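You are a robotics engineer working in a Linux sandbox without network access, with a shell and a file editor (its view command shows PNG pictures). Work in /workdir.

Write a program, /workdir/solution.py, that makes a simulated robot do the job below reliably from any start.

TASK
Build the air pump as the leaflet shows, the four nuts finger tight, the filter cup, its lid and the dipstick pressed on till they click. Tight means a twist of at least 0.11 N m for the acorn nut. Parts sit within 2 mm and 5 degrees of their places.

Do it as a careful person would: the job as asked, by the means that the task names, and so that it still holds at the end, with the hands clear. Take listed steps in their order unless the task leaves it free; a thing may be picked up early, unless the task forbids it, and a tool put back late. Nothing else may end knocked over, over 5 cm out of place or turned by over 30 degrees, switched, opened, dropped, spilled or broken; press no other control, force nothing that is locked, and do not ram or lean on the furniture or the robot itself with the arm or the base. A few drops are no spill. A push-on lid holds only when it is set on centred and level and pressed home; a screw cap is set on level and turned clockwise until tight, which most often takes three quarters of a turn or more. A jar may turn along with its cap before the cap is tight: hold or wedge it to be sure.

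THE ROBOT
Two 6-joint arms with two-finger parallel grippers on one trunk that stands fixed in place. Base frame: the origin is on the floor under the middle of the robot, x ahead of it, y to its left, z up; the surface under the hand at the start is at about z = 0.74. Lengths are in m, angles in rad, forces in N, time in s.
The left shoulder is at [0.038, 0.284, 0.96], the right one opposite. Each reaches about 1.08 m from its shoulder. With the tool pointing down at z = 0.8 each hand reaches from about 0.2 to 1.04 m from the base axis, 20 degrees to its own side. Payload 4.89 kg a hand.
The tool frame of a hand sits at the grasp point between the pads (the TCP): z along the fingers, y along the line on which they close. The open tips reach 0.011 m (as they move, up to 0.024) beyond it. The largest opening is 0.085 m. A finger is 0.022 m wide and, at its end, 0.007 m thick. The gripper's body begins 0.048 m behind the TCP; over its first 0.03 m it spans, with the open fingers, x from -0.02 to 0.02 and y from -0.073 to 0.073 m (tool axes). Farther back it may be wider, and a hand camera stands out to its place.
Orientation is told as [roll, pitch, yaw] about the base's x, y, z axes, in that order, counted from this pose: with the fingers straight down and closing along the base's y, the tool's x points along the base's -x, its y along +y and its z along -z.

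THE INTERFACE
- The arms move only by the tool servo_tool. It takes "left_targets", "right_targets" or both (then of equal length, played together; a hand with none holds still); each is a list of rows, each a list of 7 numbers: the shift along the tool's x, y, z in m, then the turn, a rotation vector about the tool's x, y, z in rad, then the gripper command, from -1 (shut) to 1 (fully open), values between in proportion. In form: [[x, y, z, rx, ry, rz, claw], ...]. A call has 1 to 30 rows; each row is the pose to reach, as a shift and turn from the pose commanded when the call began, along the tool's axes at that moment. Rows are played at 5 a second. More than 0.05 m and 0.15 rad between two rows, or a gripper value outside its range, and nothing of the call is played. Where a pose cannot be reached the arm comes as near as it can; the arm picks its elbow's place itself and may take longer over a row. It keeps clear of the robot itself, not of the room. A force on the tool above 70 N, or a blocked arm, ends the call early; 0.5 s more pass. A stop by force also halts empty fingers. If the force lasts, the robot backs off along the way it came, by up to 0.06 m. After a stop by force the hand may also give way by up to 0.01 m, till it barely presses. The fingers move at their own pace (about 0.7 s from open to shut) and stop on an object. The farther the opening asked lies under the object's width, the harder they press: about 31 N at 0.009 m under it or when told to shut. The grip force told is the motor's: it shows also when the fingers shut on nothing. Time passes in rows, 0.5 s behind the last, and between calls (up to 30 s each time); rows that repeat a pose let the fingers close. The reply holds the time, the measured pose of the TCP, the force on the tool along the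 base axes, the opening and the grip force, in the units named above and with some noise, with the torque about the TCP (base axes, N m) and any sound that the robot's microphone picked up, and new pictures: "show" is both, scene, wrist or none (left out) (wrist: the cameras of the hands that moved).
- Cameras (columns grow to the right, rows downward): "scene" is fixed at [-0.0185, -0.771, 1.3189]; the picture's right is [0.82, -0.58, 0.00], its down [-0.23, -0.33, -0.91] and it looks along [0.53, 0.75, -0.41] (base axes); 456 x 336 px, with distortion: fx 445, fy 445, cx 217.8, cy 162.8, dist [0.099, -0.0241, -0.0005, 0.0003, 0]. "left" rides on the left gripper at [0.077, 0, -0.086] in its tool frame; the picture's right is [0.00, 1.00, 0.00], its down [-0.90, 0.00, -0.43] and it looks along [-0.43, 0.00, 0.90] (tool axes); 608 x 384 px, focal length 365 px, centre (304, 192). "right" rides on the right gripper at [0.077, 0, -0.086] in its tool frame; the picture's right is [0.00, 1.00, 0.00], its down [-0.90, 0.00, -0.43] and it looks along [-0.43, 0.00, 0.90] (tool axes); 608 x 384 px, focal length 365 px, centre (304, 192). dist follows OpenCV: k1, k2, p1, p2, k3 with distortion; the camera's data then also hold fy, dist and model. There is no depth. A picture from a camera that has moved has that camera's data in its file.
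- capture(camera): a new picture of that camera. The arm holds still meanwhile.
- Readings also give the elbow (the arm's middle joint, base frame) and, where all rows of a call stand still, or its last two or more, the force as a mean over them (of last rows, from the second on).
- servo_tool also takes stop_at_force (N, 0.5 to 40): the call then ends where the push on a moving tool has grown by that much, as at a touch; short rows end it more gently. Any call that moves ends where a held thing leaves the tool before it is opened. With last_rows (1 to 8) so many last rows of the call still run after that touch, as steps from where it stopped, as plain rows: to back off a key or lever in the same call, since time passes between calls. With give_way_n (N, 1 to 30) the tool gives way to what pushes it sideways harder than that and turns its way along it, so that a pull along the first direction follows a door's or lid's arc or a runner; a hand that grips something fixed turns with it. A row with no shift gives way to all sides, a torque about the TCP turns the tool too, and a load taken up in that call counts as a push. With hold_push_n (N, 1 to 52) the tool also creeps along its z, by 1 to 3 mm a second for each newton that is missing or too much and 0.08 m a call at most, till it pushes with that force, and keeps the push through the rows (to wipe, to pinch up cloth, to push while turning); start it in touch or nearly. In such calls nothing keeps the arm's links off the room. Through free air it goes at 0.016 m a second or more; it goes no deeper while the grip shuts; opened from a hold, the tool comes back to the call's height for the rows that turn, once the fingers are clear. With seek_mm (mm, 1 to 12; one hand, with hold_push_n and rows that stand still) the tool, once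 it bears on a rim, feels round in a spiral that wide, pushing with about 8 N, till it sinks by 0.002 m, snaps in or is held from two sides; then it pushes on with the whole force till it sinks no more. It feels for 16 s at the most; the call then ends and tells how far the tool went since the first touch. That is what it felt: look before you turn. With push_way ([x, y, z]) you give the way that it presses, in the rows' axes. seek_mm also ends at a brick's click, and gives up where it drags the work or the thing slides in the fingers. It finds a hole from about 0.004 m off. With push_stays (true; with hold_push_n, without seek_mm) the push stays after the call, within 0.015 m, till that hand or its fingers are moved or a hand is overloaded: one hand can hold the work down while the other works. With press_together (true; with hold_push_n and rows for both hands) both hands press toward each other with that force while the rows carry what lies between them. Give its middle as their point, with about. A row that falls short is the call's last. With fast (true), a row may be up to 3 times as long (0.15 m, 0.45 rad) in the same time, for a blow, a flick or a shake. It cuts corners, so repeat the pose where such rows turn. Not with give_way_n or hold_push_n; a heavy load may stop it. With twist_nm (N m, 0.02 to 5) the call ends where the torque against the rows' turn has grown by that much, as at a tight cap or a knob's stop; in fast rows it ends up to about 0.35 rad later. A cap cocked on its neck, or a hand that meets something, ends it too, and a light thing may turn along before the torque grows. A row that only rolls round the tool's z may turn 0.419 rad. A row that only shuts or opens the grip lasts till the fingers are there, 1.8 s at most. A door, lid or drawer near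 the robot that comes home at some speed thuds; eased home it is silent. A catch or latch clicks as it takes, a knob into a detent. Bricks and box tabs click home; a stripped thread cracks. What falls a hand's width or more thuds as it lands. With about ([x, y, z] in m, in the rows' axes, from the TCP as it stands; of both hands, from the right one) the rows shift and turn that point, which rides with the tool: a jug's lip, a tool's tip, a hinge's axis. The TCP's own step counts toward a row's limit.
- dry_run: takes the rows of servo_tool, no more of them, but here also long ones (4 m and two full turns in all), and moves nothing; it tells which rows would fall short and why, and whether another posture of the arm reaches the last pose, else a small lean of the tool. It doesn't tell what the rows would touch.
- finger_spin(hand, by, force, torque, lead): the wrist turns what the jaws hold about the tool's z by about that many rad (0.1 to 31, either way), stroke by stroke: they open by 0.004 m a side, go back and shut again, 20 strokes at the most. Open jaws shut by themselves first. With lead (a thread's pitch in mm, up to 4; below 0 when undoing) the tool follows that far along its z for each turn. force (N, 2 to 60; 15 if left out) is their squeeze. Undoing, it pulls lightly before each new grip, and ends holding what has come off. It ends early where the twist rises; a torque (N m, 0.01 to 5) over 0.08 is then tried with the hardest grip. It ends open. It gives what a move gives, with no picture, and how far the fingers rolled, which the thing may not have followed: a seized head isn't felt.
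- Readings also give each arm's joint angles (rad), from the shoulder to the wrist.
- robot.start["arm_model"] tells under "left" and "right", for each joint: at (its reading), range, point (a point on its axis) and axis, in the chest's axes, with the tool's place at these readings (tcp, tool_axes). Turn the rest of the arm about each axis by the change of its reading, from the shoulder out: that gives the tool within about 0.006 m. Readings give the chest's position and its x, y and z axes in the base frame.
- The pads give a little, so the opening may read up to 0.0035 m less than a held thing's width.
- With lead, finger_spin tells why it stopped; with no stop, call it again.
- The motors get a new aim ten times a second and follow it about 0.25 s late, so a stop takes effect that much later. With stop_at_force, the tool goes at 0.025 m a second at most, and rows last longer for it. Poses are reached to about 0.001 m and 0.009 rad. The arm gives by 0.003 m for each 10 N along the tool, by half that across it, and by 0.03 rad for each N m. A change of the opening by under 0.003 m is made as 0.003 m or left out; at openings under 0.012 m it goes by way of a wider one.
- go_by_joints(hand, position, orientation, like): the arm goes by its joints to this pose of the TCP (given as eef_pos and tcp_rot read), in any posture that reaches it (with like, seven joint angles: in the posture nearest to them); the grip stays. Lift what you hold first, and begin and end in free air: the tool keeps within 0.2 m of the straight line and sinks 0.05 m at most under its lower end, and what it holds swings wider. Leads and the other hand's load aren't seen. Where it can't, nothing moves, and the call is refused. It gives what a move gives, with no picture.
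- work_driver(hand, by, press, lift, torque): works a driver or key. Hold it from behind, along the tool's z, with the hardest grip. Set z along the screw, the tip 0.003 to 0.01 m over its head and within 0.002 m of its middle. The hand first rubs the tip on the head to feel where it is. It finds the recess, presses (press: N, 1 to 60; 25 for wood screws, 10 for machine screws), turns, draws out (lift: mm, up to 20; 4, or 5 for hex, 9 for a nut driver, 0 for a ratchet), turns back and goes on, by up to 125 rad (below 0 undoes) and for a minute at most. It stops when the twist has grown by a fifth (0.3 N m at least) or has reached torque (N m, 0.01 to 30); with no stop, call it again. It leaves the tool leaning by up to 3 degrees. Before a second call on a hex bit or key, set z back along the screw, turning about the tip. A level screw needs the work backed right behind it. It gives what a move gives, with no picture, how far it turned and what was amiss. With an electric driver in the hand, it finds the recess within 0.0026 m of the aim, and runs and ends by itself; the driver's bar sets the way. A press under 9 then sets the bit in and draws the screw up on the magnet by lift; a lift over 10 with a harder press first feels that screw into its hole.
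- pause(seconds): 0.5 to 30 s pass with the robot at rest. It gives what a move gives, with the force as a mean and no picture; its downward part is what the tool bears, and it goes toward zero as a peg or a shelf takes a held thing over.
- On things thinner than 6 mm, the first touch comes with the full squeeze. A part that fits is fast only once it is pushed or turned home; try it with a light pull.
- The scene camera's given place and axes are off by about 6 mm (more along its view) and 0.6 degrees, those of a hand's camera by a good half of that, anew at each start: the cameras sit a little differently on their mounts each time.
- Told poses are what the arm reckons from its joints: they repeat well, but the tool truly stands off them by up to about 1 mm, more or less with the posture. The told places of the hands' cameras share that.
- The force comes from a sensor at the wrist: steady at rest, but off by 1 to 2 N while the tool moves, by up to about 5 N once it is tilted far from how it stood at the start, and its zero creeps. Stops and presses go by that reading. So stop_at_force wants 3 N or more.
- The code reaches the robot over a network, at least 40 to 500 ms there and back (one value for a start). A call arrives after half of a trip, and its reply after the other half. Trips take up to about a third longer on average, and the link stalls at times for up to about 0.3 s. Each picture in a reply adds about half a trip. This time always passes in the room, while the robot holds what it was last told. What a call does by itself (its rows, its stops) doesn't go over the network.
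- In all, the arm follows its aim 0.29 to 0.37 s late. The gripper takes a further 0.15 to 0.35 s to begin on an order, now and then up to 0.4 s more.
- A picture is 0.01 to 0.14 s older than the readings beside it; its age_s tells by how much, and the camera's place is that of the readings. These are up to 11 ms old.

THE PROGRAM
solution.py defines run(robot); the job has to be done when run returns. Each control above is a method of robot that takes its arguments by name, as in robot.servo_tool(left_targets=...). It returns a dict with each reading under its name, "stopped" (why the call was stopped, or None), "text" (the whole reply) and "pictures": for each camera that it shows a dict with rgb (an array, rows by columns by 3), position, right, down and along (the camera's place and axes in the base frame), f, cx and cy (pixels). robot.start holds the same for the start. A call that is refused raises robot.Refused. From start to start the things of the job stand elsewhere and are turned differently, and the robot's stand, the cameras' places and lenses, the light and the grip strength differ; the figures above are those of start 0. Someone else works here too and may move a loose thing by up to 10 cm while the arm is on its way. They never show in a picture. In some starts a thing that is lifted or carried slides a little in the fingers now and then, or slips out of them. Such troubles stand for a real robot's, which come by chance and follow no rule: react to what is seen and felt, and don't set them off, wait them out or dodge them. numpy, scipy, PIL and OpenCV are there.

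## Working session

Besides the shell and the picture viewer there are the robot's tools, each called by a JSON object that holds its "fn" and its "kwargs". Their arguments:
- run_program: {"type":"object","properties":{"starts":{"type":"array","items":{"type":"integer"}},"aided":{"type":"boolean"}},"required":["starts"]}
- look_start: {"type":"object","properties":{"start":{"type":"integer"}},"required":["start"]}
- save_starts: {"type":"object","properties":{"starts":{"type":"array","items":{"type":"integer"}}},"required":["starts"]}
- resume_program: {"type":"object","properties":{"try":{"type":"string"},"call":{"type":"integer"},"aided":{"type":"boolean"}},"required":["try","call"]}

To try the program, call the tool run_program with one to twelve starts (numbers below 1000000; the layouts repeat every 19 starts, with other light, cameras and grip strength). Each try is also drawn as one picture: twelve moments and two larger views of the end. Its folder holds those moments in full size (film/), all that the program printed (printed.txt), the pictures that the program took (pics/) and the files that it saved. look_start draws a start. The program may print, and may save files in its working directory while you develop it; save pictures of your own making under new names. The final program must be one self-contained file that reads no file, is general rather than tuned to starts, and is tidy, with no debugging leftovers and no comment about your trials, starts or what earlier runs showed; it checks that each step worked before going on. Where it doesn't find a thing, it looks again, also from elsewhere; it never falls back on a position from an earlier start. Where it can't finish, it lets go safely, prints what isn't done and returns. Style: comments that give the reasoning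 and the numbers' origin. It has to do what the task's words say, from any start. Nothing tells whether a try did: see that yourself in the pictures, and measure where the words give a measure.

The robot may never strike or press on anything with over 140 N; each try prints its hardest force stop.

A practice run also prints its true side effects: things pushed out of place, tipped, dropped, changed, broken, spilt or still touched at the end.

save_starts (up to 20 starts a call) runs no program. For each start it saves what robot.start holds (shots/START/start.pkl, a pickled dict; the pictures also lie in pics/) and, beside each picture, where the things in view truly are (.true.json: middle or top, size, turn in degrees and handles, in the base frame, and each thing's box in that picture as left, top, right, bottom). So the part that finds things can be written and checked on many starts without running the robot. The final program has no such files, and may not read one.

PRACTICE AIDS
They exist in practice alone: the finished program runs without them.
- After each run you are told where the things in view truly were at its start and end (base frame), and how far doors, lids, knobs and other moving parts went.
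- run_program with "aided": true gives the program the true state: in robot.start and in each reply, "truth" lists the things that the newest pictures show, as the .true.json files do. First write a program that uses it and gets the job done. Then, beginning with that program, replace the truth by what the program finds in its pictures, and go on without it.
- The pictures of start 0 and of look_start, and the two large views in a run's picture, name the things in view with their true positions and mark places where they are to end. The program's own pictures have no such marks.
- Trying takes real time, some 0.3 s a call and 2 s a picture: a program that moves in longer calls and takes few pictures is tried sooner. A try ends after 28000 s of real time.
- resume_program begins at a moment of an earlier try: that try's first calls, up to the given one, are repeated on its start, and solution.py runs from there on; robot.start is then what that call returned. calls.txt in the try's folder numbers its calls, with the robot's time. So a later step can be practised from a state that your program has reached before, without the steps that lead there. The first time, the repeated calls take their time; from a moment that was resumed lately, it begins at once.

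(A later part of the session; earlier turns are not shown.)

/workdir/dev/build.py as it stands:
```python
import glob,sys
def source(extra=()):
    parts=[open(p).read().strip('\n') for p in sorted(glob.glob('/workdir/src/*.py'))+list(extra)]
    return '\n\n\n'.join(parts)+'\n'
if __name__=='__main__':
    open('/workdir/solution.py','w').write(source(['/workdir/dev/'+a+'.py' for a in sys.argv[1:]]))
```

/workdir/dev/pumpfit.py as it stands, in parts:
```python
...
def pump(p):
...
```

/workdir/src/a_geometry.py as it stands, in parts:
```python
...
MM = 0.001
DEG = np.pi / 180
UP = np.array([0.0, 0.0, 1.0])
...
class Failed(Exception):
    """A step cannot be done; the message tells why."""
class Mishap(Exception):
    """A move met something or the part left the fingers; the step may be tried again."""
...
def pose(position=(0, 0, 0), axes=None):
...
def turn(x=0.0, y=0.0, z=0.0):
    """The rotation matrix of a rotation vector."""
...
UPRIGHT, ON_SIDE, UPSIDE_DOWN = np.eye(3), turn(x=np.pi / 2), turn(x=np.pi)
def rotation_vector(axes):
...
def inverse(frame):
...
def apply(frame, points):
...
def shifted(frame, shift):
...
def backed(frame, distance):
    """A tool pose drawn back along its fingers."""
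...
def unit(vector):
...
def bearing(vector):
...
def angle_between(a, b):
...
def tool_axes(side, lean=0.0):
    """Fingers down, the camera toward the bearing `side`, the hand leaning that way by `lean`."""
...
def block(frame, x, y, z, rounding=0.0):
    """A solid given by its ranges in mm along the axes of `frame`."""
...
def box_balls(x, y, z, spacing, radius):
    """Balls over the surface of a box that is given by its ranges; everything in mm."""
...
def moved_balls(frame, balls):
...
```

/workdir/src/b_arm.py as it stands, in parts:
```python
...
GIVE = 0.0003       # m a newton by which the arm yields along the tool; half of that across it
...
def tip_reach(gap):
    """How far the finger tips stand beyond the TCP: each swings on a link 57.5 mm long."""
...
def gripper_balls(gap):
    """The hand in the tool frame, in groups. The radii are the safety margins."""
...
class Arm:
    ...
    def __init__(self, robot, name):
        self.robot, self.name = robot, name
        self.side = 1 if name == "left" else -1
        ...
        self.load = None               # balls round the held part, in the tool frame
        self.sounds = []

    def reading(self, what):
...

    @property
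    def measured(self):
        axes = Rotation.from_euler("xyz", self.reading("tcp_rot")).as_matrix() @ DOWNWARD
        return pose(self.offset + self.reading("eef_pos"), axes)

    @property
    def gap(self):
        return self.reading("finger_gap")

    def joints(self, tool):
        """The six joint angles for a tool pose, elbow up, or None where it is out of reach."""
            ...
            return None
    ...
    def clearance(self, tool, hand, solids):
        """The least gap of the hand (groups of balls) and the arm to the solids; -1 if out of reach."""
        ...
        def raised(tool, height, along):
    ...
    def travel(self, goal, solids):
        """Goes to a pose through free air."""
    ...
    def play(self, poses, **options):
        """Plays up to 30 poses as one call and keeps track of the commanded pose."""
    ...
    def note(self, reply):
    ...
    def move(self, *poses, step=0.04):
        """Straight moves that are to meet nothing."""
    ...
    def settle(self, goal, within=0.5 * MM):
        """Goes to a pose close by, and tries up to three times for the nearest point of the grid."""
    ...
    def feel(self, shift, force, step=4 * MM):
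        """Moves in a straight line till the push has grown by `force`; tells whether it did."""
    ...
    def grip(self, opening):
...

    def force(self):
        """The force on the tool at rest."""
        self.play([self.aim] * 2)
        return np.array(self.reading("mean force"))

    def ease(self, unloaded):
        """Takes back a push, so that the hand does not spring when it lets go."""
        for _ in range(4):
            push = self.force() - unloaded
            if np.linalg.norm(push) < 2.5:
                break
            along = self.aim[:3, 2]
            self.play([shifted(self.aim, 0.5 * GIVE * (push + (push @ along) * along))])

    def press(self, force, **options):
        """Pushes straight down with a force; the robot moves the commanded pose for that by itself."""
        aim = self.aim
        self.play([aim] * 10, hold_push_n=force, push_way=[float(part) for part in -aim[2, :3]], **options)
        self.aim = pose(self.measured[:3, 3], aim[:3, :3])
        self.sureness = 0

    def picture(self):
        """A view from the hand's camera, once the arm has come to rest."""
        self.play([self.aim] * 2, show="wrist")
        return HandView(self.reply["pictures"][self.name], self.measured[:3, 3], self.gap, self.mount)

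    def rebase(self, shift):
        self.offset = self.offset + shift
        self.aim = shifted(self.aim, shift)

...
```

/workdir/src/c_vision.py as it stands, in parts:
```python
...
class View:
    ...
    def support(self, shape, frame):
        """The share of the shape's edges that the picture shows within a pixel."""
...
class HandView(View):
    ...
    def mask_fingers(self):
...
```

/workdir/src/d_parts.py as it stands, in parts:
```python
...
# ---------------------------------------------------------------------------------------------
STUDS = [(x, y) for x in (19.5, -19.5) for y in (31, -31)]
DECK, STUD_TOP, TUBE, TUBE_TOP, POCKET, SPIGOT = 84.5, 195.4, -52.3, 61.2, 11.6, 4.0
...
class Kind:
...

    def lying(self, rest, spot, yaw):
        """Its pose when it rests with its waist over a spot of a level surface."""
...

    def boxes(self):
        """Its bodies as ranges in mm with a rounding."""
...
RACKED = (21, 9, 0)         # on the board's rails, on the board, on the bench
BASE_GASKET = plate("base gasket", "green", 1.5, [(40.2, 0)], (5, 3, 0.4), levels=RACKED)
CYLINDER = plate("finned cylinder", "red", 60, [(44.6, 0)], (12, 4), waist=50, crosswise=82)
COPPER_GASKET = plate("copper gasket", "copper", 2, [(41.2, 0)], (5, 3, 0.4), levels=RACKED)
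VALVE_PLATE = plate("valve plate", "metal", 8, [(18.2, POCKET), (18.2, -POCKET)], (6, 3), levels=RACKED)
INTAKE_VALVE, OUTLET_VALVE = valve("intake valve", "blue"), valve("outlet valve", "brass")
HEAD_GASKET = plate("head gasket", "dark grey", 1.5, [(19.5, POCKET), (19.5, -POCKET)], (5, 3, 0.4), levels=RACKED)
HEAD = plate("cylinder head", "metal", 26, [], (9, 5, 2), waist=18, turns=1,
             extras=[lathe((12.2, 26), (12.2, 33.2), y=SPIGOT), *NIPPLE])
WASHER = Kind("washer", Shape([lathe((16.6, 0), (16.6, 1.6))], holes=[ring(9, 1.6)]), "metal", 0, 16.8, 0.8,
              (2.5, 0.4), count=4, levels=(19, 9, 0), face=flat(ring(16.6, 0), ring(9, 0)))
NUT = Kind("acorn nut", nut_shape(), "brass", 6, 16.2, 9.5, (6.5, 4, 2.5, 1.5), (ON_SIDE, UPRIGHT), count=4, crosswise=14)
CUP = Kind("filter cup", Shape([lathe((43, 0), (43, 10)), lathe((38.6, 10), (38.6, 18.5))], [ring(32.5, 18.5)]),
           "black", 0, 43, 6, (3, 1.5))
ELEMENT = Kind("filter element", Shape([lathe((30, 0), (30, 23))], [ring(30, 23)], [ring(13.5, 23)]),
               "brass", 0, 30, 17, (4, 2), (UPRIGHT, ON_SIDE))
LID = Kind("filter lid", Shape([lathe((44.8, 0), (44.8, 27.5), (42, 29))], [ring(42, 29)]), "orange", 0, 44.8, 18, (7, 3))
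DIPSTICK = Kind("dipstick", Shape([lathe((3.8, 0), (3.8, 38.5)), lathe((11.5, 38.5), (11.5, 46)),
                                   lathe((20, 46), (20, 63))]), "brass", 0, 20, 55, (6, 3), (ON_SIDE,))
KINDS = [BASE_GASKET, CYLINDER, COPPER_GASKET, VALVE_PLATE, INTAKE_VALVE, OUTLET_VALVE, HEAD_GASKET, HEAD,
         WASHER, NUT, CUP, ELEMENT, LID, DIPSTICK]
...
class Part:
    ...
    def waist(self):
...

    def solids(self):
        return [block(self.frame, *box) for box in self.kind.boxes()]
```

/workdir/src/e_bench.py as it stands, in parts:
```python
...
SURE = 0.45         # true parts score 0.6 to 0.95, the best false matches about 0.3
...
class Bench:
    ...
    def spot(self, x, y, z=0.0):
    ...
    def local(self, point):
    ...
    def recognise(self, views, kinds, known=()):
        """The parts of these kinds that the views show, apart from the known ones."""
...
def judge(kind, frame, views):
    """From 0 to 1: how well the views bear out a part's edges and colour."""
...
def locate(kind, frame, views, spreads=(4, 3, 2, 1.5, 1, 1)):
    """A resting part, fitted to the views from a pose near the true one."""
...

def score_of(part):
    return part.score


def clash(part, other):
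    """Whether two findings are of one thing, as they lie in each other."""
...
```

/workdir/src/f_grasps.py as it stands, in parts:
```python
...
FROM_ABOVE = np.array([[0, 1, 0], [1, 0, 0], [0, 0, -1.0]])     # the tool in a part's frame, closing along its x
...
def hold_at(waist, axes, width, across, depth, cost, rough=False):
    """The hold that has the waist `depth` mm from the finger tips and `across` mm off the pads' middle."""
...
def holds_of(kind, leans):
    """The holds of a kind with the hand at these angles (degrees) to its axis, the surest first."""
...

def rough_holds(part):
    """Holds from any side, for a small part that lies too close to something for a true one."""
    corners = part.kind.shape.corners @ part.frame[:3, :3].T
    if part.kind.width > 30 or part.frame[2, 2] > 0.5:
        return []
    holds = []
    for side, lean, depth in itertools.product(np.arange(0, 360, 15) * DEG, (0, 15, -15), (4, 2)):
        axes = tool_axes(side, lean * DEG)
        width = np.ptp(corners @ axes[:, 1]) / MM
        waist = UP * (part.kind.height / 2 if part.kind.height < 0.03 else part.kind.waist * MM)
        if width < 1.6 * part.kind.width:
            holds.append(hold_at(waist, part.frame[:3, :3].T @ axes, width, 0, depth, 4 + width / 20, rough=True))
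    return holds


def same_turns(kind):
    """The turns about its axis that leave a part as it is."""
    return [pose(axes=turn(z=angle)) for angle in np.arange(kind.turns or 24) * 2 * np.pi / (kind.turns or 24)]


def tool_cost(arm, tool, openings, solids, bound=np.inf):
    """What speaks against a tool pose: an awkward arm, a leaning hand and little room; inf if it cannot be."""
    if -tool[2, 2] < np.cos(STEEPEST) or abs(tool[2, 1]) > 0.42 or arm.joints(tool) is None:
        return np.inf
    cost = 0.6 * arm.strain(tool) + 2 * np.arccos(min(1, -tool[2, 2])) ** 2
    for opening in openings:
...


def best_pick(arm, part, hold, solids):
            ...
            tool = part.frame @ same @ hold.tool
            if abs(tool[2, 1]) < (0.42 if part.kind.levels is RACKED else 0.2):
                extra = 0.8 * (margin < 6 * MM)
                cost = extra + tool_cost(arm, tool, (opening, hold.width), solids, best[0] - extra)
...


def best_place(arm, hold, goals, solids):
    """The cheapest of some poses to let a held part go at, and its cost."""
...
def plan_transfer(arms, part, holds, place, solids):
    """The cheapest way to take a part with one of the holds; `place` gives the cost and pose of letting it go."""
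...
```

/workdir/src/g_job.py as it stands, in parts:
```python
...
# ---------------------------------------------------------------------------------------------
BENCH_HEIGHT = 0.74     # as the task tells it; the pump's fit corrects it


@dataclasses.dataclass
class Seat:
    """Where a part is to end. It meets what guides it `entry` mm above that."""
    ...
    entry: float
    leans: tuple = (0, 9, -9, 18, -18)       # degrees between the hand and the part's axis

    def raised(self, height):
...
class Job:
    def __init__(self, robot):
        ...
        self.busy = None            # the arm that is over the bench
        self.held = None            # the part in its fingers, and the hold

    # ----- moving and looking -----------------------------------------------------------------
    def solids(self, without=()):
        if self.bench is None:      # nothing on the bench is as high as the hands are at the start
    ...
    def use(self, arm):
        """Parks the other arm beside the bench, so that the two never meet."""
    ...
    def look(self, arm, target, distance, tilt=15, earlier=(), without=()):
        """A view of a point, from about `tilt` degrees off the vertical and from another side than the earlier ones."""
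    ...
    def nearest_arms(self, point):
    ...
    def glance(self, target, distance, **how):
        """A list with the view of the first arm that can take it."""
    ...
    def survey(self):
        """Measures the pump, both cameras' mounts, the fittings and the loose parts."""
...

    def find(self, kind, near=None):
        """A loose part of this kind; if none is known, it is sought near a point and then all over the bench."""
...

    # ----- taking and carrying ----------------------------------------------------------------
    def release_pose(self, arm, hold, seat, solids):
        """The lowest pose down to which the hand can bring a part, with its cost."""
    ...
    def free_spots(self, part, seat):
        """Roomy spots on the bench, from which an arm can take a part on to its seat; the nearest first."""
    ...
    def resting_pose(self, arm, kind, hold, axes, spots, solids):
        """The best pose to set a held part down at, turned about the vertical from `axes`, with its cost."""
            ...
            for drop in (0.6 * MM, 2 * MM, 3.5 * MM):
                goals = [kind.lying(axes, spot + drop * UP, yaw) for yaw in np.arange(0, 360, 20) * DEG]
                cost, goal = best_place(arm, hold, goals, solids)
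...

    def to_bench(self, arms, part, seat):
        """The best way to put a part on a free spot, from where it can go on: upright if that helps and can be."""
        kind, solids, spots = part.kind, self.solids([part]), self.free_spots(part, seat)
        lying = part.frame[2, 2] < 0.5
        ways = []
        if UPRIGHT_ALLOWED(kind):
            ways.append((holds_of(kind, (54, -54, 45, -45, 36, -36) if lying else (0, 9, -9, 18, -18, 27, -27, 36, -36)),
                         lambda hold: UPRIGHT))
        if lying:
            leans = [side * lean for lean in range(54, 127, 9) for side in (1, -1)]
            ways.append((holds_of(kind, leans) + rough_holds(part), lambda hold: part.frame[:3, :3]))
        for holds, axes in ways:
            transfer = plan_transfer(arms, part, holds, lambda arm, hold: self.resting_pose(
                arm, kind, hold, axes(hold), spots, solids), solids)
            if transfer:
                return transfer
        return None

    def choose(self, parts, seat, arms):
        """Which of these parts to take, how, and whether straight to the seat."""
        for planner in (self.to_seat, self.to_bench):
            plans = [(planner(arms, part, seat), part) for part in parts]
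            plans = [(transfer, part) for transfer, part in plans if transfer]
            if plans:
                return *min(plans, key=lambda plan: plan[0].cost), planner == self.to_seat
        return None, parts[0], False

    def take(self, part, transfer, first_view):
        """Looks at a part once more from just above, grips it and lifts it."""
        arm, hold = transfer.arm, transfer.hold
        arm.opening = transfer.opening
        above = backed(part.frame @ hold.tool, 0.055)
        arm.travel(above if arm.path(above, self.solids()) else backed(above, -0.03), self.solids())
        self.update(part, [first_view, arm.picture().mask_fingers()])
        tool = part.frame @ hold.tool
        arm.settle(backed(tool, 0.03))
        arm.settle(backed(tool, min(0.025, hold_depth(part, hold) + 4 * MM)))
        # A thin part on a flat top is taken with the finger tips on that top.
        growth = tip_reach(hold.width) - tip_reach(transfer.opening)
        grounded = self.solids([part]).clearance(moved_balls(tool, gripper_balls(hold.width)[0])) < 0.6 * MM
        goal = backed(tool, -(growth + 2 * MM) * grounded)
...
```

View /workdir/v/a.png

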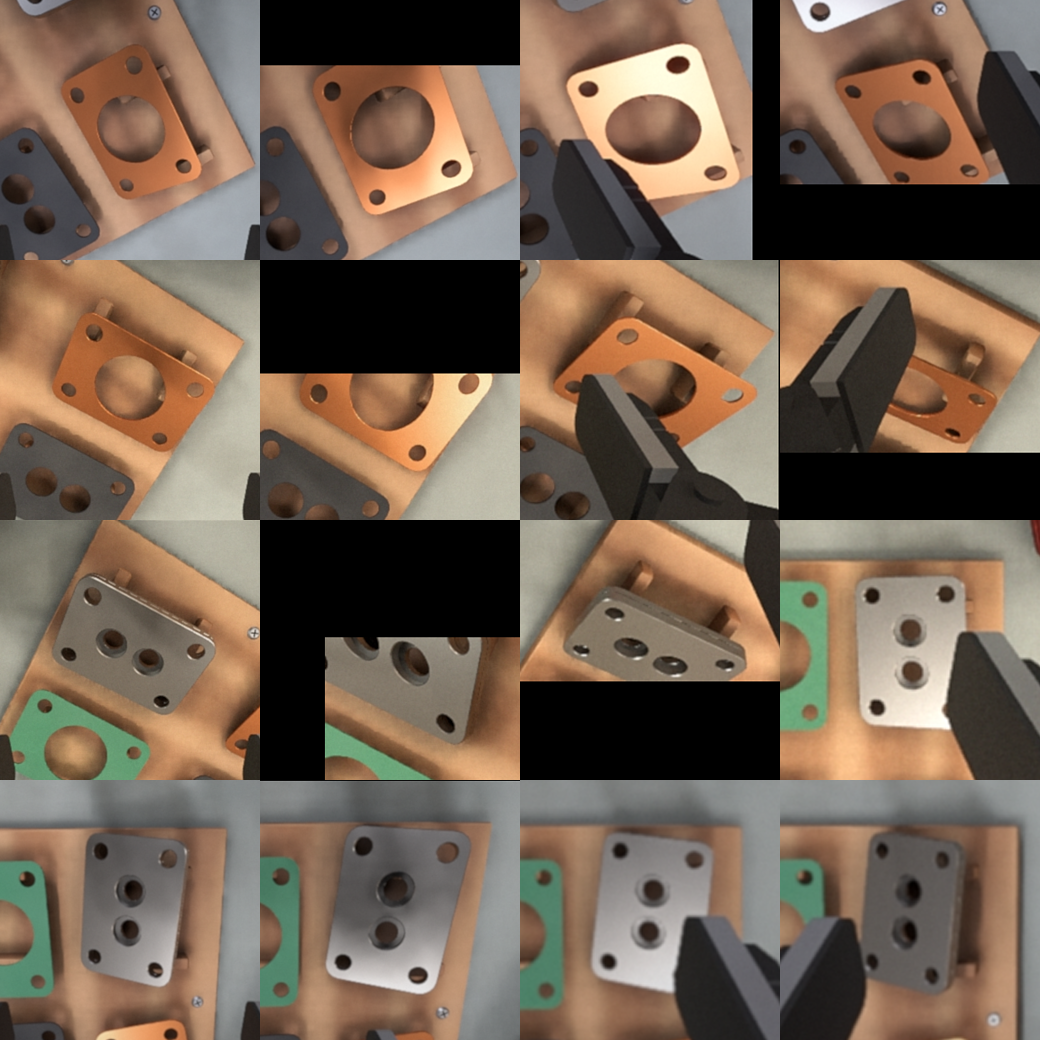

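```bash
cd /workdir
python3 - <<'E'
import re
p='/workdir/src/b_arm.py'; s=open(p).read()
old=s[s.index("    def force(self):"):s.index("    def picture(self):")]
new='''    def force(self):
        """The force on the tool at rest."""
        self.play([self.aim] * 2)
        return np.array(self.reading("mean force"))

    def tare(self):
        """Notes what the sensor reads in free air, as that changes with the load and the hand's tilt."""
        self.unloaded = self.force()

    def ease(self):
        """Takes back a push, so that the hand does not spring when it lets go."""
        for _ in range(4):
            push = self.force() - self.unloaded
            if np.linalg.norm(push) < 2.5:
                break
            along = self.aim[:3, 2]
            self.play([shifted(self.aim, 0.5 * GIVE * (push + (push @ along) * along))])
        # The arm is no longer bent, so it stands where it is told to.
        self.aim, self.sureness = pose(self.measured[:3, 3], self.aim[:3, :3]), 0

    def press(self, force, **options):
        """Pushes straight down with a force; gives the tool's pose under that push."""
        aim = self.aim
        self.play([aim] * 10, hold_push_n=force, push_way=[float(part) for part in -aim[2, :3]], **options)
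        self.aim, pressed = aim, self.measured
        self.ease()
        return pressed

'''
s=s.replace(old,new)
s=s.replace('''        self.sounds = []
''','''        self.unloaded = np.zeros(3)
        self.sounds = []
''',1)
open(p,'w').write(s)

p='/workdir/src/f_grasps.py'; s=open(p).read()
old=s[s.index("def rough_holds(part):"):s.index("def same_turns(kind):")]
new='''def rough_holds(part):
    """Holds that are not square to a part: one that lies aslant, or too close to something for a true hold."""
    corners = part.kind.shape.corners @ part.frame[:3, :3].T
    middle = (part.kind.height / 2 if part.kind.height < 0.03 else part.kind.waist * MM) * UP
    # The finger tips go down to just over what the part rests on.
    deepest = (part.frame[2, :3] @ middle - corners[:, 2].min()) / MM - 0.5
    if part.aslant:
        tries = [(bearing(part.frame[:3, 1]) + side, 0, deepest) for side in (0, np.pi)]
    else:
        tries = itertools.product(np.arange(0, 360, 15) * DEG, (0, 15, -15), (4, 2))
    holds = []
    for side, lean, depth in tries:
        axes = tool_axes(side, lean * DEG)
        width = np.ptp(corners @ axes[:, 1]) / MM
        if width < min(80, 1.6 * part.kind.width):
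            holds.append(hold_at(middle, part.frame[:3, :3].T @ axes, width, 0, depth, 4 + width / 20, rough=True))
    return holds


def depth_of(kind, hold):
    """How far the tool has to draw back till its finger tips are clear of the part."""
    return tip_reach(hold.width) - apply(inverse(hold.tool), kind.shape.corners)[:, 2].min()


'''
s=s.replace(old,new)
s=s.replace('''            if abs(tool[2, 1]) < (0.42 if part.kind.levels is RACKED else 0.2):
''','''            if abs(tool[2, 1]) < 0.2:       # the two fingers reach down about equally far
''').replace("or abs(tool[2, 1]) > 0.42 or arm","or abs(tool[2, 1]) > 0.3 or arm")
open(p,'w').write(s)

p='/workdir/src/d_parts.py'; s=open(p).read()
s=s.replace('''    def solids(self):
        return [block(self.frame''','''    @property
    def lying(self):
        return self.frame[2, 2] < 0.5

    @property
    def aslant(self):
        return 0.5 < self.frame[2, 2] < np.cos(10 * DEG)

    def solids(self):
        return [block(self.frame''')
s=s.replace("    def lying(self, rest, spot, yaw):","    def resting(self, rest, spot, yaw):")
open(p,'w').write(s)
for p in ('/workdir/src/e_bench.py','/workdir/src/g_job.py'):
    s=open(p).read().replace("kind.lying(","kind.resting("); open(p,'w').write(s)

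p='/workdir/src/g_job.py'; s=open(p).read()
head=s[:s.index("    # ----- taking and carrying")]
head=head.replace('''    leans: tuple = (0, 9, -9, 18, -18)       # degrees between the hand and the part's axis
''','''    span: float                              # mm between finger tips that press on its top
    clicks: bool = False
    leans: tuple = (0, 9, -9, 18, -18)       # degrees between the hand and the part's axis
''')
head=head.replace('''        self.held = None            # the part in its fingers, and the hold
''','''        self.held = None            # the part in its fingers
        self.hold = None
        self.last_seen = None       # where to look first for the part that is wanted
''')
old=head[head.index("    def find(self, kind, near=None):"):]
new='''    def find(self, kind):
        """The loose parts of a kind; if none is known, it is sought where it was last and then all over the bench."""
        near = self.bench.spot(0, 0) if self.last_seen is None else self.last_seen
        spots = [self.bench.spot(x, y) for x, y in itertools.product((-130, 90), (0, -150, 150, -310, 310, -470, 450))]
        spots.sort(key=lambda spot: np.linalg.norm(spot - near))
        looks = [(near, 0.3, 0), (near, 0.25, 30)]
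        looks += [(spot, 0.3, 0) for spot in spots] + [(spot, 0.22, 30) for spot in spots]
        views = []
        for target, distance, tilt in looks:
            if any(part.kind is kind for part in self.bench.loose):
                break
            views += self.glance(target, distance, tilt=tilt, earlier=views[-1:] if tilt else ())
            self.bench.loose += self.bench.recognise(views[-2:], KINDS, self.bench.loose)
        parts = [part for part in self.bench.loose if part.kind is kind]
        if not parts:
            raise Failed(f"no {kind.name} is to be seen")
        return parts

    def update(self, part, views):
        """Measures a loose part anew; one that the last view does not show is struck from the list."""
        others = [other for other in self.bench.loose if other is not part]
        found = locate(part.kind, part.frame, views)
        if len(views) == 1:
            # At first sight from near by, other ways of lying are weighed too.
            rivals = self.bench.recognise(views, [part.kind], others)
            found = max([found] + [rival for rival in rivals if clash(rival, part)], key=score_of)
        if judge(part.kind, found.frame, views[-1:]) < 0.8 * SURE or any(clash(found, other) for other in others):
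            self.bench.loose = others + self.bench.recognise(views[-1:], [part.kind], others)
            raise Mishap(f"the {part.kind.name} is not where it was")
        part.frame, part.score = found.frame, found.score

'''
head=head.replace(old,new)
plan=s[s.index("    # ----- taking and carrying"):s.index("    def to_bench(self")].replace("# ----- taking and carrying ----------------------------------------------------------------","# ----- planning ---------------------------------------------------------------------------")
rest='''    def to_bench(self, arms, part, seat):
        """The best way to put a part on a free spot, from where it can go on: upright if that helps and can be."""
        kind, solids = part.kind, self.solids([part])
        if part.aslant:
            # A plate that has slid off the ends of its rails lies on them again 22 mm farther uphill.
            goal = shifted(part.frame, -22 * MM * unit(part.frame[:3, 2] * (1, 1, 0)) + 9 * MM * UP)
            return plan_transfer(arms, part, rough_holds(part),
                                 lambda arm, hold: best_place(arm, hold, [goal], solids), solids)
        ways, spots = [], self.free_spots(part, seat)
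        if kind is not DIPSTICK:
            leans = (54, 45, 36) if part.lying else (0, 9, 18, 27, 36)
            ways.append((holds_of(kind, {*leans, *(-lean for lean in leans)}), UPRIGHT))
        if part.lying:
            leans = [side * lean for lean in range(54, 127, 9) for side in (1, -1)]
            ways.append((holds_of(kind, leans) + rough_holds(part), part.frame[:3, :3]))
        for holds, axes in ways:
            transfer = plan_transfer(arms, part, holds,
                                     lambda arm, hold: self.resting_pose(arm, kind, hold, axes, spots, solids), solids)
            if transfer:
                return transfer
        return None

    def choose(self, parts, seat, arms):
        """Which of these parts to take, how, and whether straight to the seat."""
        for planner in (self.to_seat, self.to_bench):
            plans = [(planner(arms, part, seat), part) for part in parts]
            plans = [(transfer, part) for transfer, part in plans if transfer]
            if plans:
                return *min(plans, key=lambda plan: plan[0].cost), planner == self.to_seat
        return None, parts[0], False

    # ----- taking and putting down ------------------------------------------------------------
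    def fetch(self, seat):
        """Takes a part for a seat; gives the pose to put it down at if it cannot go straight there."""
        transfer, part, _ = self.choose(self.find(seat.kind), seat, self.arms)
        self.last_seen = part.waist
        arms = [transfer.arm] if transfer else self.nearest_arms(part.waist)
        view = next(filter(None, (self.look(arm, part.waist, 0.16 + seat.kind.width * MM / 2, without=[part])
                                  for arm in arms)), None)
        if view is None:
            raise Failed(f"no camera can be brought to the {seat.kind.name}")
        self.update(part, [view.mask_fingers()])
        transfer, part, straight = self.choose([part], seat, self.arms)
        if transfer is None:
            raise Failed(f"there is no way to grip the {seat.kind.name} where it lies")
        self.use(transfer.arm)
        self.take(part, transfer, view)
        return None if straight else transfer.goal

    def take(self, part, transfer, first_view):
        """Looks at a part once more from just above, grips it and lifts it."""
        arm, hold, kind = transfer.arm, transfer.hold, part.kind
        arm.opening = transfer.opening
        depth = depth_of(kind, hold)
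        arm.travel(backed(part.frame @ hold.tool, depth + 0.035), self.solids())
        self.update(part, [first_view, arm.picture().mask_fingers()])
        tool = part.frame @ hold.tool
        arm.settle(backed(tool, depth + 3 * MM))
        # A thin part on a flat top is taken with the finger tips on that top. They reach farther
        # as they close, so the hand draws back by that much after the touch.
        growth = tip_reach(hold.width) - tip_reach(transfer.opening)
        grounded = self.solids([part]).clearance(moved_balls(tool, gripper_balls(hold.width)[0])) < 0.6 * MM
        touched = arm.feel((depth + 3 * MM + grounded * (growth + 2 * MM)) * tool[:3, 2], 5)
        if touched and (tool[:3, 3] - arm.measured[:3, 3]) @ tool[:3, 2] > 2 * MM:
            raise Mishap(f"a finger met something over the {kind.name}")
        if touched and growth > 1.2 * MM:
            arm.play([backed(arm.aim, growth - 0.7 * MM)])
        arm.grip(hold.width - 10 * MM)
        # The pads give by up to 3.5 mm, and a part may turn in them to its narrowest.
        widths = [hold.width, *([kind.width * MM] if hold.rough else []), *([kind.crosswise * MM] if kind is NUT else [])]
        if not min(widths) - 4 * MM < arm.gap < max(widths) + 2 * MM:
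            raise Mishap(f"the fingers did not close on the {kind.name}")
        # The pads have drawn the part to their middle.
        gripped = inverse(arm.measured) @ part.frame
        gripped[1, 3] -= apply(gripped, kind.waist * MM * UP)[1]
        self.bench.loose.remove(part)
        self.held, self.hold = part, dataclasses.replace(hold, tool=inverse(gripped), width=arm.gap)
        arm.load = moved_balls(gripped, np.vstack([box_balls(x, y, z, 9, 1) for x, y, z, _ in kind.boxes()]))
        arm.move(shifted(arm.aim, 0.025 * UP))

    def still_held(self):
        """Empty fingers close on to the opening asked, 10 mm under the part's width."""
        return self.held is not None and self.busy.gap > self.hold.width - 3.5 * MM

    def look_in_hand(self):
        """Measures how the part sits in the fingers, since it may have slid on the way."""
        arm, kind = self.busy, self.held.kind
        view = arm.picture().mask_fingers()
        arm.unloaded = np.array(arm.reading("mean force"))
        if not self.still_held():
            raise Mishap(f"the {kind.name} has slipped out of the fingers")
        if not self.hold.rough:
            frame = in_fingers(kind, view.tool @ inverse(self.hold.tool), view)
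            self.hold = dataclasses.replace(self.hold, tool=inverse(frame) @ view.tool)

    def let_go(self):
        """Opens just enough and rises clear of the part."""
        arm, rise = self.busy, depth_of(self.held.kind, self.hold) + 8 * MM
        arm.grip(self.hold.width + 7 * MM)
        self.held, arm.load = None, None
        arm.move(shifted(arm.aim, rise * UP))

    def put_down(self, goal):
        """Stands the held part on the bench, by feel."""
        arm, part = self.busy, self.held
        above = shifted(goal, 0.012 * UP)
        arm.travel(above @ self.hold.tool, self.solids())
        self.look_in_hand()
        arm.move(above @ self.hold.tool)
        arm.feel(-0.022 * UP, 4)
        part.frame = arm.measured @ inverse(self.hold.tool)
        self.last_seen = part.waist
        if part.aslant:
            level = turn(z=bearing(part.frame[:3, 1]) - np.pi / 2)
            part.frame = pose((*part.frame[:2, 3], self.bench.height + RACKED[0] * MM), level)
        else:
            part.frame = part.kind.resting(part.frame[:3, :3], (*part.waist[:2], self.bench.height), 0)
        self.bench.loose.append(part)
        self.let_go()

    def recover(self, seat):
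        """Frees the hand after a mishap; a part that it still holds is put on the bench."""
        arm = self.busy
        arm.ease()
        if self.held and not self.still_held():
            self.last_seen = np.array([*arm.measured[:2, 3], self.bench.height])
            self.held, arm.load = None, None
        if not self.held:
            arm.grip(max(arm.opening, arm.gap + 6 * MM))
        arm.move(shifted(arm.aim, 0.04 * UP))
        if self.held:
            part = self.held
            part.frame = arm.measured @ inverse(self.hold.tool)
            axes = part.frame[:3, :3] if part.lying or part.kind is DIPSTICK else UPRIGHT
            _, goal = self.resting_pose(arm, part.kind, self.hold, axes, self.free_spots(part, seat), self.solids())
            if goal is None:
                raise Failed(f"there is no place to put the {part.kind.name} down")
            self.put_down(goal)

    # ----- setting in -------------------------------------------------------------------------
    def set_in(self, seat):
        """Brings the held part over its seat and lowers it by feel; tells whether it got all the way."""
        arm = self.busy
        for attempt in range(3):
            _, goal = self.release_pose(arm, self.hold, seat, self.solids())
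            if goal is None:
                break
            over = pose(seat.raised(seat.entry + 7)[:3, 3], goal[:3, :3])
            arm.travel(over @ self.hold.tool, self.solids())
            self.look_in_hand()
            if tool_cost(arm, goal @ self.hold.tool, [self.hold.width], self.solids()) == np.inf:
                continue
            arm.settle(over @ self.hold.tool)
            if self.lower(seat, goal):
                return goal[2, 3] < seat.frame[2, 3] + 1.5 * MM
            arm.move(over @ self.hold.tool)
        raise Mishap(f"the {seat.kind.name} does not go onto its seat")

    def lower(self, seat, goal):
        """Feels the held part down to a pose; tells whether it got there."""
        def lacking():
            return (arm.measured @ inverse(self.hold.tool))[2, 3] - goal[2, 3]

        arm = self.busy
        # A nut stops on the start of the thread, and what clicks stops 4 mm over its seat.
        enough = (seat.entry - 1 if seat.kind is NUT else 5.5 if seat.clicks else 1.5) * MM
        for _ in range(3):
            before = lacking()
            arm.feel(-(before + 1.5 * MM) * UP, 5)
            if lacking() < enough or lacking() > before - 1.5 * MM:
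                break
        if lacking() > enough and seat.kind is not NUT:
            arm.press(10, seek_mm=3)
        if not self.still_held():
            raise Mishap(f"the {seat.kind.name} has slipped out of the fingers")
        return lacking() < enough + (2.5 * MM if seat.kind is NUT else 0)

    def screw_on(self, seat):
        """Runs the held nut down its stud till the twist is well over the 0.11 N m that count as tight."""
        arm, hold = self.busy, self.hold
        self.held, arm.load = None, None
        for _ in range(6):
            # M8 has a pitch of 1.25 mm. Each call ends with the fingers open.
            arm.note(self.robot.finger_spin(hand=arm.name, by=20, force=20, torque=0.2, lead=1.25))
            arm.aim, arm.opening, arm.sureness = arm.measured, arm.gap, 0
            if arm.reply["stopped"]:
                break
        reason, lacking = str(arm.reply["stopped"]), (arm.measured @ inverse(hold.tool))[2, 3] - seat.frame[2, 3]
        arm.move(shifted(arm.aim, 0.025 * UP))
        return "torque asked" in reason and lacking < 2.5 * MM

    def tamp(self, seat):
        """Presses a part home with the finger tips on its top; tells whether it clicked."""
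        kind = seat.kind
        top = kind.shape.bodies[0 if kind is HEAD else -1][:, 2].max() * UP
        holds = [hold_at(top, turn(x=lean * DEG) @ FROM_ABOVE, seat.span, 0, -11 * abs(np.sin(lean * DEG)), 0)
                 for lean in (0, 9, -9, 18, -18, 27, -27)]
        solids = self.solids()
        plans = [(*self.release_pose(arm, hold, seat, solids), arm, hold) for arm in self.arms for hold in holds]
        _, goal, arm, hold = min(plans, key=lambda plan: plan[0] - 0.5 * (plan[2] is self.busy))
        if goal is None:
            return False
        self.use(arm)
        arm.opening, heard = hold.width, len(arm.sounds)
        over = pose(seat.raised(min(seat.entry, 60) + 10)[:3, 3], goal[:3, :3]) @ hold.tool
        arm.travel(over, solids)
        arm.tare()
        if arm.feel((goal @ hold.tool)[:3, 3] - over[:3, 3] - 1.5 * MM * UP, 5):
            arm.press(CLICK_FORCE if seat.clicks else 10)
        arm.move(over)
        return len(arm.sounds) > heard

    def seen_on(self, seat):
        """The part as pictures show it on its seat, or None."""
        kind, views = seat.kind, []
        for tilt in (30, 15, 30):
            views += self.glance(apply(seat.frame, kind.height * UP), 0.17, tilt=tilt, earlier=views)
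            if views:
                frame = fit(kind.shape, seat.frame, views, (0.001, 0.001, 0.002, 0.02, 0.02, 0.3 if kind is NUT else 0.01))
                off = inverse(seat.frame) @ frame
                if (judge(kind, frame, views) > 0.35 and np.linalg.norm(off[:3, 3]) < 2 * MM
                        and angle_between(off[:3, 2], UP) < 4 * DEG):
                    return Part(kind, frame)
        return None

    def fasten(self, seat):
        """Puts the held part on its seat for good; gives it as it is seen there."""
        arm = self.busy
        heard = len(arm.sounds)
        self.last_seen = seat.frame[:3, 3] * (1, 1, 0) + self.bench.height * UP
        self.set_in(seat)
        if seat.kind is NUT:
            fast = self.screw_on(seat)
        else:
            if seat.clicks:
                arm.press(CLICK_FORCE)
            fast = not seat.clicks or any("snap" in sound or "click" in sound for sound in arm.sounds[heard:])
            self.let_go()
            fast = fast or self.tamp(seat)
        part = self.seen_on(seat)
        if part is None and seat.kind is not NUT:
            self.tamp(seat)
            part = self.seen_on(seat)
        if part is None:
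            raise Mishap(f"the {seat.kind.name} is not on its seat")
        if not fast:
            raise Failed(f"the {seat.kind.name} is on, but not fast")
        return part

    def install(self, seat):
        """Gets a part onto a seat, by way of the bench where needed; gives its pose there."""
        self.last_seen, troubled = None, False
        for _ in range(12):
            try:
                if troubled:
                    self.recover(seat)
                    troubled = False
                stopover = self.fetch(seat)
                if stopover is None:
                    self.bench.built.append(self.fasten(seat))
                    return self.bench.built[-1].frame
                self.put_down(stopover)
            except Mishap as mishap:
                print(f"Trying again: {mishap}.")
                troubled = True
        raise Failed(f"the {seat.kind.name} could not be fitted")

    def build(self):
        """The leaflet's steps. Heights are those of the parts' undersides over the bench."""
        def at(x, y, z, base=None):
            middle = self.bench.spot(0, 0) if base is None else base[:3, 3]
            return pose((*middle[:2], self.bench.height), self.bench.pump[:3, :3]) @ pose(np.array([x, y, z]) * MM)

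        def stack(kind, z):
            return self.install(Seat(kind, at(0, 0, z), STUD_TOP - z, 44))

        stack(BASE_GASKET, DECK)
        stack(CYLINDER, 86)
        stack(COPPER_GASKET, 146)
        valve_plate = stack(VALVE_PLATE, 148)
        self.install(Seat(INTAKE_VALVE, at(0, POCKET, 151, valve_plate), 5, 0))
        self.install(Seat(OUTLET_VALVE, at(0, -POCKET, 151, valve_plate), 5, 0))
        stack(HEAD_GASKET, 156)
        head = stack(HEAD, 157.5)
        for x, y in STUDS:
            self.install(Seat(WASHER, at(x, y, 183.5), STUD_TOP - 183.5, 10))
        for x, y in STUDS:
            self.install(Seat(NUT, at(x, y, 185.1), STUD_TOP - 185.1, 0, leans=(0,)))
        cup = self.install(Seat(CUP, at(0, SPIGOT, 183.5, head), 7.5, 28, clicks=True))
        self.install(Seat(ELEMENT, at(0, 0, 192.5, cup), 9.5, 14))
        self.install(Seat(LID, at(0, 0, 193.5, cup), 22, 15, clicks=True))
        self.install(Seat(DIPSTICK, at(TUBE, 0, 15.2), 46, 0, clicks=True, leans=(27, -27, 36, -36, 45, -45)))

    def withdraw(self):
        """Puts down what is still held and takes the hands away."""
        try:
            if self.held:
                self.recover(Seat(self.held.kind, self.bench.pump, 0, 0))
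            self.use(None)
        except (Failed, Mishap) as trouble:
            print(f"The hands stay where they are: {trouble}.")


def run(robot):
    job = Job(robot)
    try:
        job.survey()
        job.build()
        print("The pump is built.")
    except (Failed, Mishap, robot.Refused) as trouble:
        built = [part.kind for part in job.bench.built] if job.bench else []
        print(f"Stopped: {trouble}.")
        print("Not fitted: " + ", ".join(kind.name for kind in KINDS if built.count(kind) < kind.count) + ".")
    job.withdraw()
'''
head=head.replace('''BENCH_HEIGHT = 0.74     # as the task tells it; the pump's fit corrects it
''','''BENCH_HEIGHT = 0.74     # as the task tells it; the pump's fit corrects it
CLICK_FORCE = 34        # push fits take up to 30 N, and the sensor may be off by a few
''')
open(p,'w').write(head+plan+rest)

p='/workdir/src/e_bench.py'; s=open(p).read()
s=s.replace('''def score_of(part):''','''def in_fingers(kind, frame, view):
    """A held part's pose, from a guess. Between the pads it can only shift and turn in their plane."""
    axes = view.tool[:3, :3]
    firm = fit(kind.shape, frame, [view], (0.0005, 0.0002, 0.0002, 0.003, 0.02, 0.003), (3, 2, 1.5, 1, 1), axes)
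    # One view hardly tells a shift across the fingers from one along them. What slides is drawn
    # down by its weight, so that is tried, and believed only if it fits clearly better.
    slid = [fit(kind.shape, shifted(frame, -drop * UP), [view], (0.0003, 0.0002, 0.003, 0.003, 0.2, 0.003),
                (5, 3, 2, 1.5, 1, 1), axes) for drop in np.arange(0, 10, 2) * MM]
    return max([firm, *slid], key=lambda found: view.support(kind.shape, found) + 0.06 * (found is firm))


def score_of(part):''')
open(p,'w').write(s)
p='/workdir/src/d_parts.py'; s=open(p).read()
s=s.replace("STUDS = [(x, y) for x in (19.5, -19.5) for y in (31, -31)]","STUDS = [(19.5, 31), (-19.5, -31), (19.5, -31), (-19.5, 31)]        # crosswise, as nuts are tightened")
open(p,'w').write(s)
E
cat > dev/log.py <<'E'
# ---- development harness ----
import pickle, time, traceback, gzip
_log=open('log.txt','w',buffering=1); _J=[None]; _pics=[]; _truth={}
np.set_printoptions(precision=1,suppress=True,linewidth=200)
def _t():
    j=_J[0]; return max(a.reply['time_s'] for a in j.arms) if j else 0
def L(*a): print('%7.1f'%_t(),*a,file=_log)
def _loc(p):
    b=_J[0].bench; return b.local(p) if b else np.array(p)*1000
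def _fr(f):
    if f is None: return 'None'
    return '%s yaw%.0f tilt%.1f'%(_loc(f[:3,3]),bearing(f[:3,0])/DEG,angle_between(f[:3,2],UP)/DEG)
def _tl(f): return '%s side%.0f lean%.0f'%(_loc(f[:3,3]),bearing(f[:3,0])/DEG,angle_between(f[:3,2],-UP)/DEG)
def _true(kind,frame,reply=None):
    T=[t for t in (reply or _J[0].busy.reply).get('truth') or [] if kind.name in t['name']]
    if not T: return 'truth -'
    c=apply(frame,(kind.shape.corners.min(0)+kind.shape.corners.max(0))/2)
    t=min(T,key=lambda t:np.linalg.norm(c-t['centre'])); return 'err%s tilt%s'%((c-t['centre'])*1000,t['tilt'])
def _wrap(owner,name,after=None,before=None):
    f=owner[name] if isinstance(owner,dict) else getattr(owner,name)
    def g(*a,**k):
        if before: before(*a,**k)
        t=time.process_time()
        try: r=f(*a,**k)
        except Exception as e:
            L('  !',name,type(e).__name__,e); raise
        if after:
            s=after(r,*a,**k)
            if s is not None: L(name,s,'[%.1fs]'%(time.process_time()-t) if time.process_time()-t>1 else '')
        return r
    if isinstance(owner,dict): owner[name]=g
    else: setattr(owner,name,g)
def _note(r,arm,reply):
    if (reply.get('stopped') and 'changed by' not in str(reply['stopped'])) or reply.get('heard') or 'fingers rolled' in reply:
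        return '%s stopped=%s heard=%s rolled=%s at %s gap %.1f'%(arm.name,reply.get('stopped'),reply.get('heard'),reply.get('fingers rolled'),_loc(arm.measured[:3,3]),arm.gap*1000)
_wrap(Arm,'note',_note)
def _play(r,arm,poses,**o):
    if 'hold_push_n' in o:
        said=[l for l in arm.reply['text'].split('\n') if not l.startswith(('left_','right_','chest','time_s','truth'))]
        return '%s F%s at %s %s'%({k:v for k,v in o.items() if k!='push_way'},np.array(arm.reading('ft_force')),_loc(arm.measured[:3,3]),' | '.join(said)[:300])
_wrap(Arm,'play',_play)
def _pic(v,arm):
    import inspect
    tag=[f.function for f in inspect.stack(0) if f.function in ('look_in_hand','take','seen_on','fetch','find','survey','find_pump')][0]
    j=_J[0]; v.number=len(_pics); p=dict(arm.reply['pictures'][arm.name])
    _pics.append(dict(tag=tag,hand=arm.name,pic=p,position=arm.measured[:3,3],gap=arm.gap,mount=arm.mount,truth=arm.reply.get('truth'),t=_t(),seat=getattr(j,'_seat',None),
        held=None if not j.held else (j.held.kind.name,j.hold.tool,j.hold.rough),pump=j.bench.pump if j.bench else None))
_wrap(Arm,'picture',_pic)
_wrap(Arm,'feel',lambda r,arm,s,f,**k:'%s by %.1f -> %s F%s'%(r,np.linalg.norm(s)*1000,_loc(arm.measured[:3,3]),np.array(arm.reading('ft_force'))))
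_wrap(Arm,'grip',lambda r,arm,o:'ask %.1f gap %.1f force %.0f'%(o*1000,arm.gap*1000,arm.reading('gripper_force')))
_wrap(Arm,'settle',lambda r,arm,g,**k:'left %s'%((g[:3,3]-arm.measured[:3,3])*1000))
_wrap(Arm,'ease',lambda r,arm:'F%s at %s'%(np.array(arm.reading('mean force'))-arm.unloaded,_loc(arm.measured[:3,3])))
_wrap(Job,'find_pump',lambda r,j:_fr(r))
def _dump(j):
    b=j.bench
    return dict(pump=b.pump,fittings=b.fittings,loose=[(p.kind.name,p.frame,p.score) for p in b.loose],built=[(p.kind.name,p.frame) for p in b.built],
                arms=[dict(mount=a.mount,offset=a.offset,aim=a.aim,opening=a.opening) for a in j.arms],busy=j.busy and j.busy.name)
def _survey(r,j):
    pickle.dump(dict(_dump(j),start={k:v for k,v in j.robot.start.items() if k!='pictures'}),open('bench.pkl','wb'))
    return 'pump %s yaw %.2f offsets %s found %d missing %s weak %s'%(j.bench.pump[:3,3]*1000,bearing(j.bench.pump[:3,0])/DEG,[a.offset*1000 for a in j.arms],len(j.bench.loose),
        [k.name for k in KINDS if sum(p.kind is k for p in j.bench.loose)<k.count],[(p.kind.name,round(p.score,2)) for p in j.bench.loose if p.score<.6])
_wrap(Job,'survey',_survey)
def _begin(j,seat):
    j._seat=(seat.kind.name,seat.frame); L('=====',seat.kind.name,'calls',_calls[0]); _states.append(dict(_dump(j),call=_calls[0],name=seat.kind.name)); pickle.dump(_states,open('states.pkl','wb'))
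    if seat.kind.name==STOP_AT: raise Failed('stop')
_states=[]; _calls=[0]
_wrap(Job,'install',None,_begin)
def _choose(r,j,parts,seat,arms):
    t,p,s=r
    if not t: return 'NONE '+_fr(p.frame)
    return '%s %s straight=%s cost %.1f open %.0f pick %s place %s'%(t.arm.name,'rough'*t.hold.rough,s,t.cost,t.opening*1000,_tl(p.frame@t.hold.tool),_tl(t.goal@t.hold.tool))
_wrap(Job,'choose',_choose)
_wrap(Job,'update',lambda r,j,p,v:'#%d %s score %.2f %s'%(v[-1].number,_fr(p.frame),p.score,_true(p.kind,p.frame)))
def _inf(r,kind,frame,view):
    d=inverse(view.tool)@r@inverse(inverse(view.tool)@frame); w=kind.waist*MM*UP
    return '#%d moved(tool) %s rot %s support %.2f (was %.2f) %s'%(view.number,(apply(r,w)-apply(frame,w))@view.tool[:3,:3]*1000,rotation_vector(d[:3,:3])/DEG,view.support(kind.shape,r),view.support(kind.shape,frame),_true(kind,r))
_wrap(globals(),'in_fingers',_inf)
_wrap(Job,'lower',lambda r,j,seat,goal:'%s lacking %.1f goal over seat %.1f'%(r,((j.busy.measured@inverse(j.hold.tool))[2,3]-goal[2,3])*1000,(goal[2,3]-seat.frame[2,3])*1000))
_wrap(Job,'screw_on',lambda r,j,seat:str(r))
_wrap(Job,'tamp',lambda r,j,seat:str(r))
_wrap(Job,'put_down',lambda r,j,g:_fr(j.bench.loose[-1].frame))
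_wrap(Job,'find',lambda r,j,k:None); _wrap(Job,'recover',lambda r,j,s:'ok')
_wrap(Job,'seen_on',lambda r,j,seat:'#%d %s seat:%s'%(len(_pics)-1,r and 'off %s tilt %.1f'%((r.frame[:3,3]-seat.frame[:3,3])*1000,angle_between(r.frame[:3,2],UP)/DEG),_true(seat.kind,seat.frame)))
_init=Job.__init__
def _init2(self,robot): _init(self,robot); _J[0]=self
Job.__init__=_init2
class _Counted:
    def __init__(s,r): s._r=r
    def __getattr__(s,n):
        f=getattr(s._r,n)
        if n in ('servo_tool','finger_spin','pause','capture','go_by_joints'):
            def g(*a,**k): _calls[0]+=1; return f(*a,**k)
            return g
        return f
_run=run
STOP_AT=None
def run(robot):
    try: _run(_Counted(robot))
    except Exception: L(traceback.format_exc()); print(traceback.format_exc()[-600:])
    L('end, cpu %.0f calls %d pics %d'%(time.process_time(),_calls[0],len(_pics)))
    pickle.dump(_pics,open('pics.pkl','wb'))
E
echo "STOP_AT='base gasket'" > dev/stop.py; python3 dev/build.py log stop; python3 -c "import solution"; rm -f log.txt; df -h /workdir | tail -1
```

```text
/dev/vda        252G  1.8G   80G   3% /
```

{"fn": "run_program", "kwargs": {"starts": [2], "aided": true}}

```text
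start 2: the program ran to its end; ended at 129 s after 38 calls; force stops 0; side effects: none; picture: runs/015_start2/film.png
truly, at the start (base frame, m): base gasket middle [0.536, 0.235, 0.762], turned -89.0 degrees; copper gasket middle [0.45, 0.344, 0.762], turned -86.0 degrees; head gasket middle [0.53, 0.342, 0.762], turned -90.0 degrees; valve plate middle [0.439, 0.233, 0.765], turned -85.0 degrees; finned cylinder middle [0.391, -0.106, 0.77], turned 91.0 degrees; intake valve middle [0.557, -0.056, 0.748], turned -171.0 degrees; outlet valve middle [0.409, 0.052, 0.748], turned -69.0 degrees; cylinder head middle [0.309, 0.368, 0.756], turned 156.0 degrees; stud washer middle [0.535, -0.115, 0.76], turned -90.0 degrees; stud washer middle [0.535, -0.165, 0.76], turned -90.0 degrees; stud washer middle [0.535, -0.215, 0.76], turned -90.0 degrees; stud washer middle [0.535, -0.265, 0.76], turned -90.0 degrees; filter element middle [0.39, -0.2, 0.751], turned 46.0 degrees; acorn nut middle [0.439, 0.112, 0.747], turned -48.0 degrees; acorn nut middle [0.327, 0.1, 0.747], turned -31.0 degrees; acorn nut middle [0.356, 0.032, 0.747], turned 13.0 degrees
truly, at the end (base frame, m): copper gasket middle [0.45, 0.344, 0.762], turned -86.0 degrees; head gasket middle [0.53, 0.342, 0.762], turned -90.0 degrees; finned cylinder middle [0.391, -0.106, 0.77], turned 91.0 degrees; intake valve middle [0.557, -0.056, 0.748], turned -171.0 degrees; cylinder head middle [0.309, 0.368, 0.756], turned 156.0 degrees; stud washer middle [0.535, -0.165, 0.76], turned -90.0 degrees; stud washer middle [0.535, -0.215, 0.76], turned -90.0 degrees; stud washer middle [0.535, -0.265, 0.76], turned -90.0 degrees; filter element middle [0.39, -0.2, 0.751], turned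 46.0 degrees; acorn nut middle [0.514, -0.383, 0.747], turned -118.0 degrees; filter cup middle [0.575, -0.41, 0.749], turned -167.0 degrees; filter lid middle [0.415, -0.372, 0.754], turned -16.0 degrees; oil dipstick middle [0.46, -0.128, 0.75], turned 121.0 degrees; rotor vane middle [0.41, -0.635, 0.762], turned 0.0 degrees; rotor vane middle [0.41, -0.671, 0.762], turned 0.0 degrees; end plate middle [0.53, -0.67, 0.747], turned -115.0 degrees
Stopped: stop.
Not fitted: base gasket, finned cylinder, copper gasket, valve plate, intake valve, outlet valve, head gasket, cylinder head, washer, acorn nut, filter cup, filter element, filter lid, dipstick.
```

```bash
cd /workdir; cat runs/015_start2/log.txt; ls -la runs/015_start2; head -20 runs/015_start2/calls.txt | cut -c1-150
```

```text
    9.6 find_pump [488.4  28.6 740.8] yaw-0 tilt0.0 [2.6s]
  105.2 survey pump [490.4  29.8 740.8] yaw -0.04 offsets [array([0., 0., 0.]), array([ 0.6, -0.7,  0.4])] found 20 missing [] weak [] [29.6s]
  105.2 ===== base gasket calls 37
  128.7 end, cpu 31 calls 38 pics 17
total 13312
drwxr-xr-x  4 agent agent     4096 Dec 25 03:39 .
drwxr-xr-x 23 agent agent     4096 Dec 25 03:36 ..
-rw-r--r--  1 agent agent    13510 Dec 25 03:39 bench.pkl
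-rw-r--r--  1 agent agent      791 Jan  1  1970 calls.txt
drwxr-xr-x  2 agent agent     4096 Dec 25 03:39 film
-rw-r--r--  1 agent agent  1517730 Jan  1  1970 film.png
-rw-r--r--  1 agent agent      274 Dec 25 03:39 log.txt
drwxr-xr-x  2 agent agent     4096 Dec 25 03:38 pics
-rw-r--r--  1 agent agent 11955172 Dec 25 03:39 pics.pkl
-rw-r--r--  1 agent agent      210 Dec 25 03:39 printed.txt
-rw-r--r--  1 agent agent   101157 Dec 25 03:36 solution.py
-rw-r--r--  1 agent agent     7763 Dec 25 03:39 states.pkl
1 5.6 s servo_tool
2 8.3 s servo_tool
3 9.6 s servo_tool
4 14.4 s servo_tool
5 15.7 s servo_tool
6 21.5 s servo_tool
7 22.8 s servo_tool
8 25.8 s servo_tool
9 27.1 s servo_tool
10 34.4 s servo_tool
11 35.4 s servo_tool
12 36.7 s servo_tool
13 40.9 s servo_tool
14 42.2 s servo_tool
15 46.1 s servo_tool
16 47.4 s servo_tool
17 50.4 s servo_tool
18 51.7 s servo_tool
19 54.1 s servo_tool
20 55.4 s servo_tool
```

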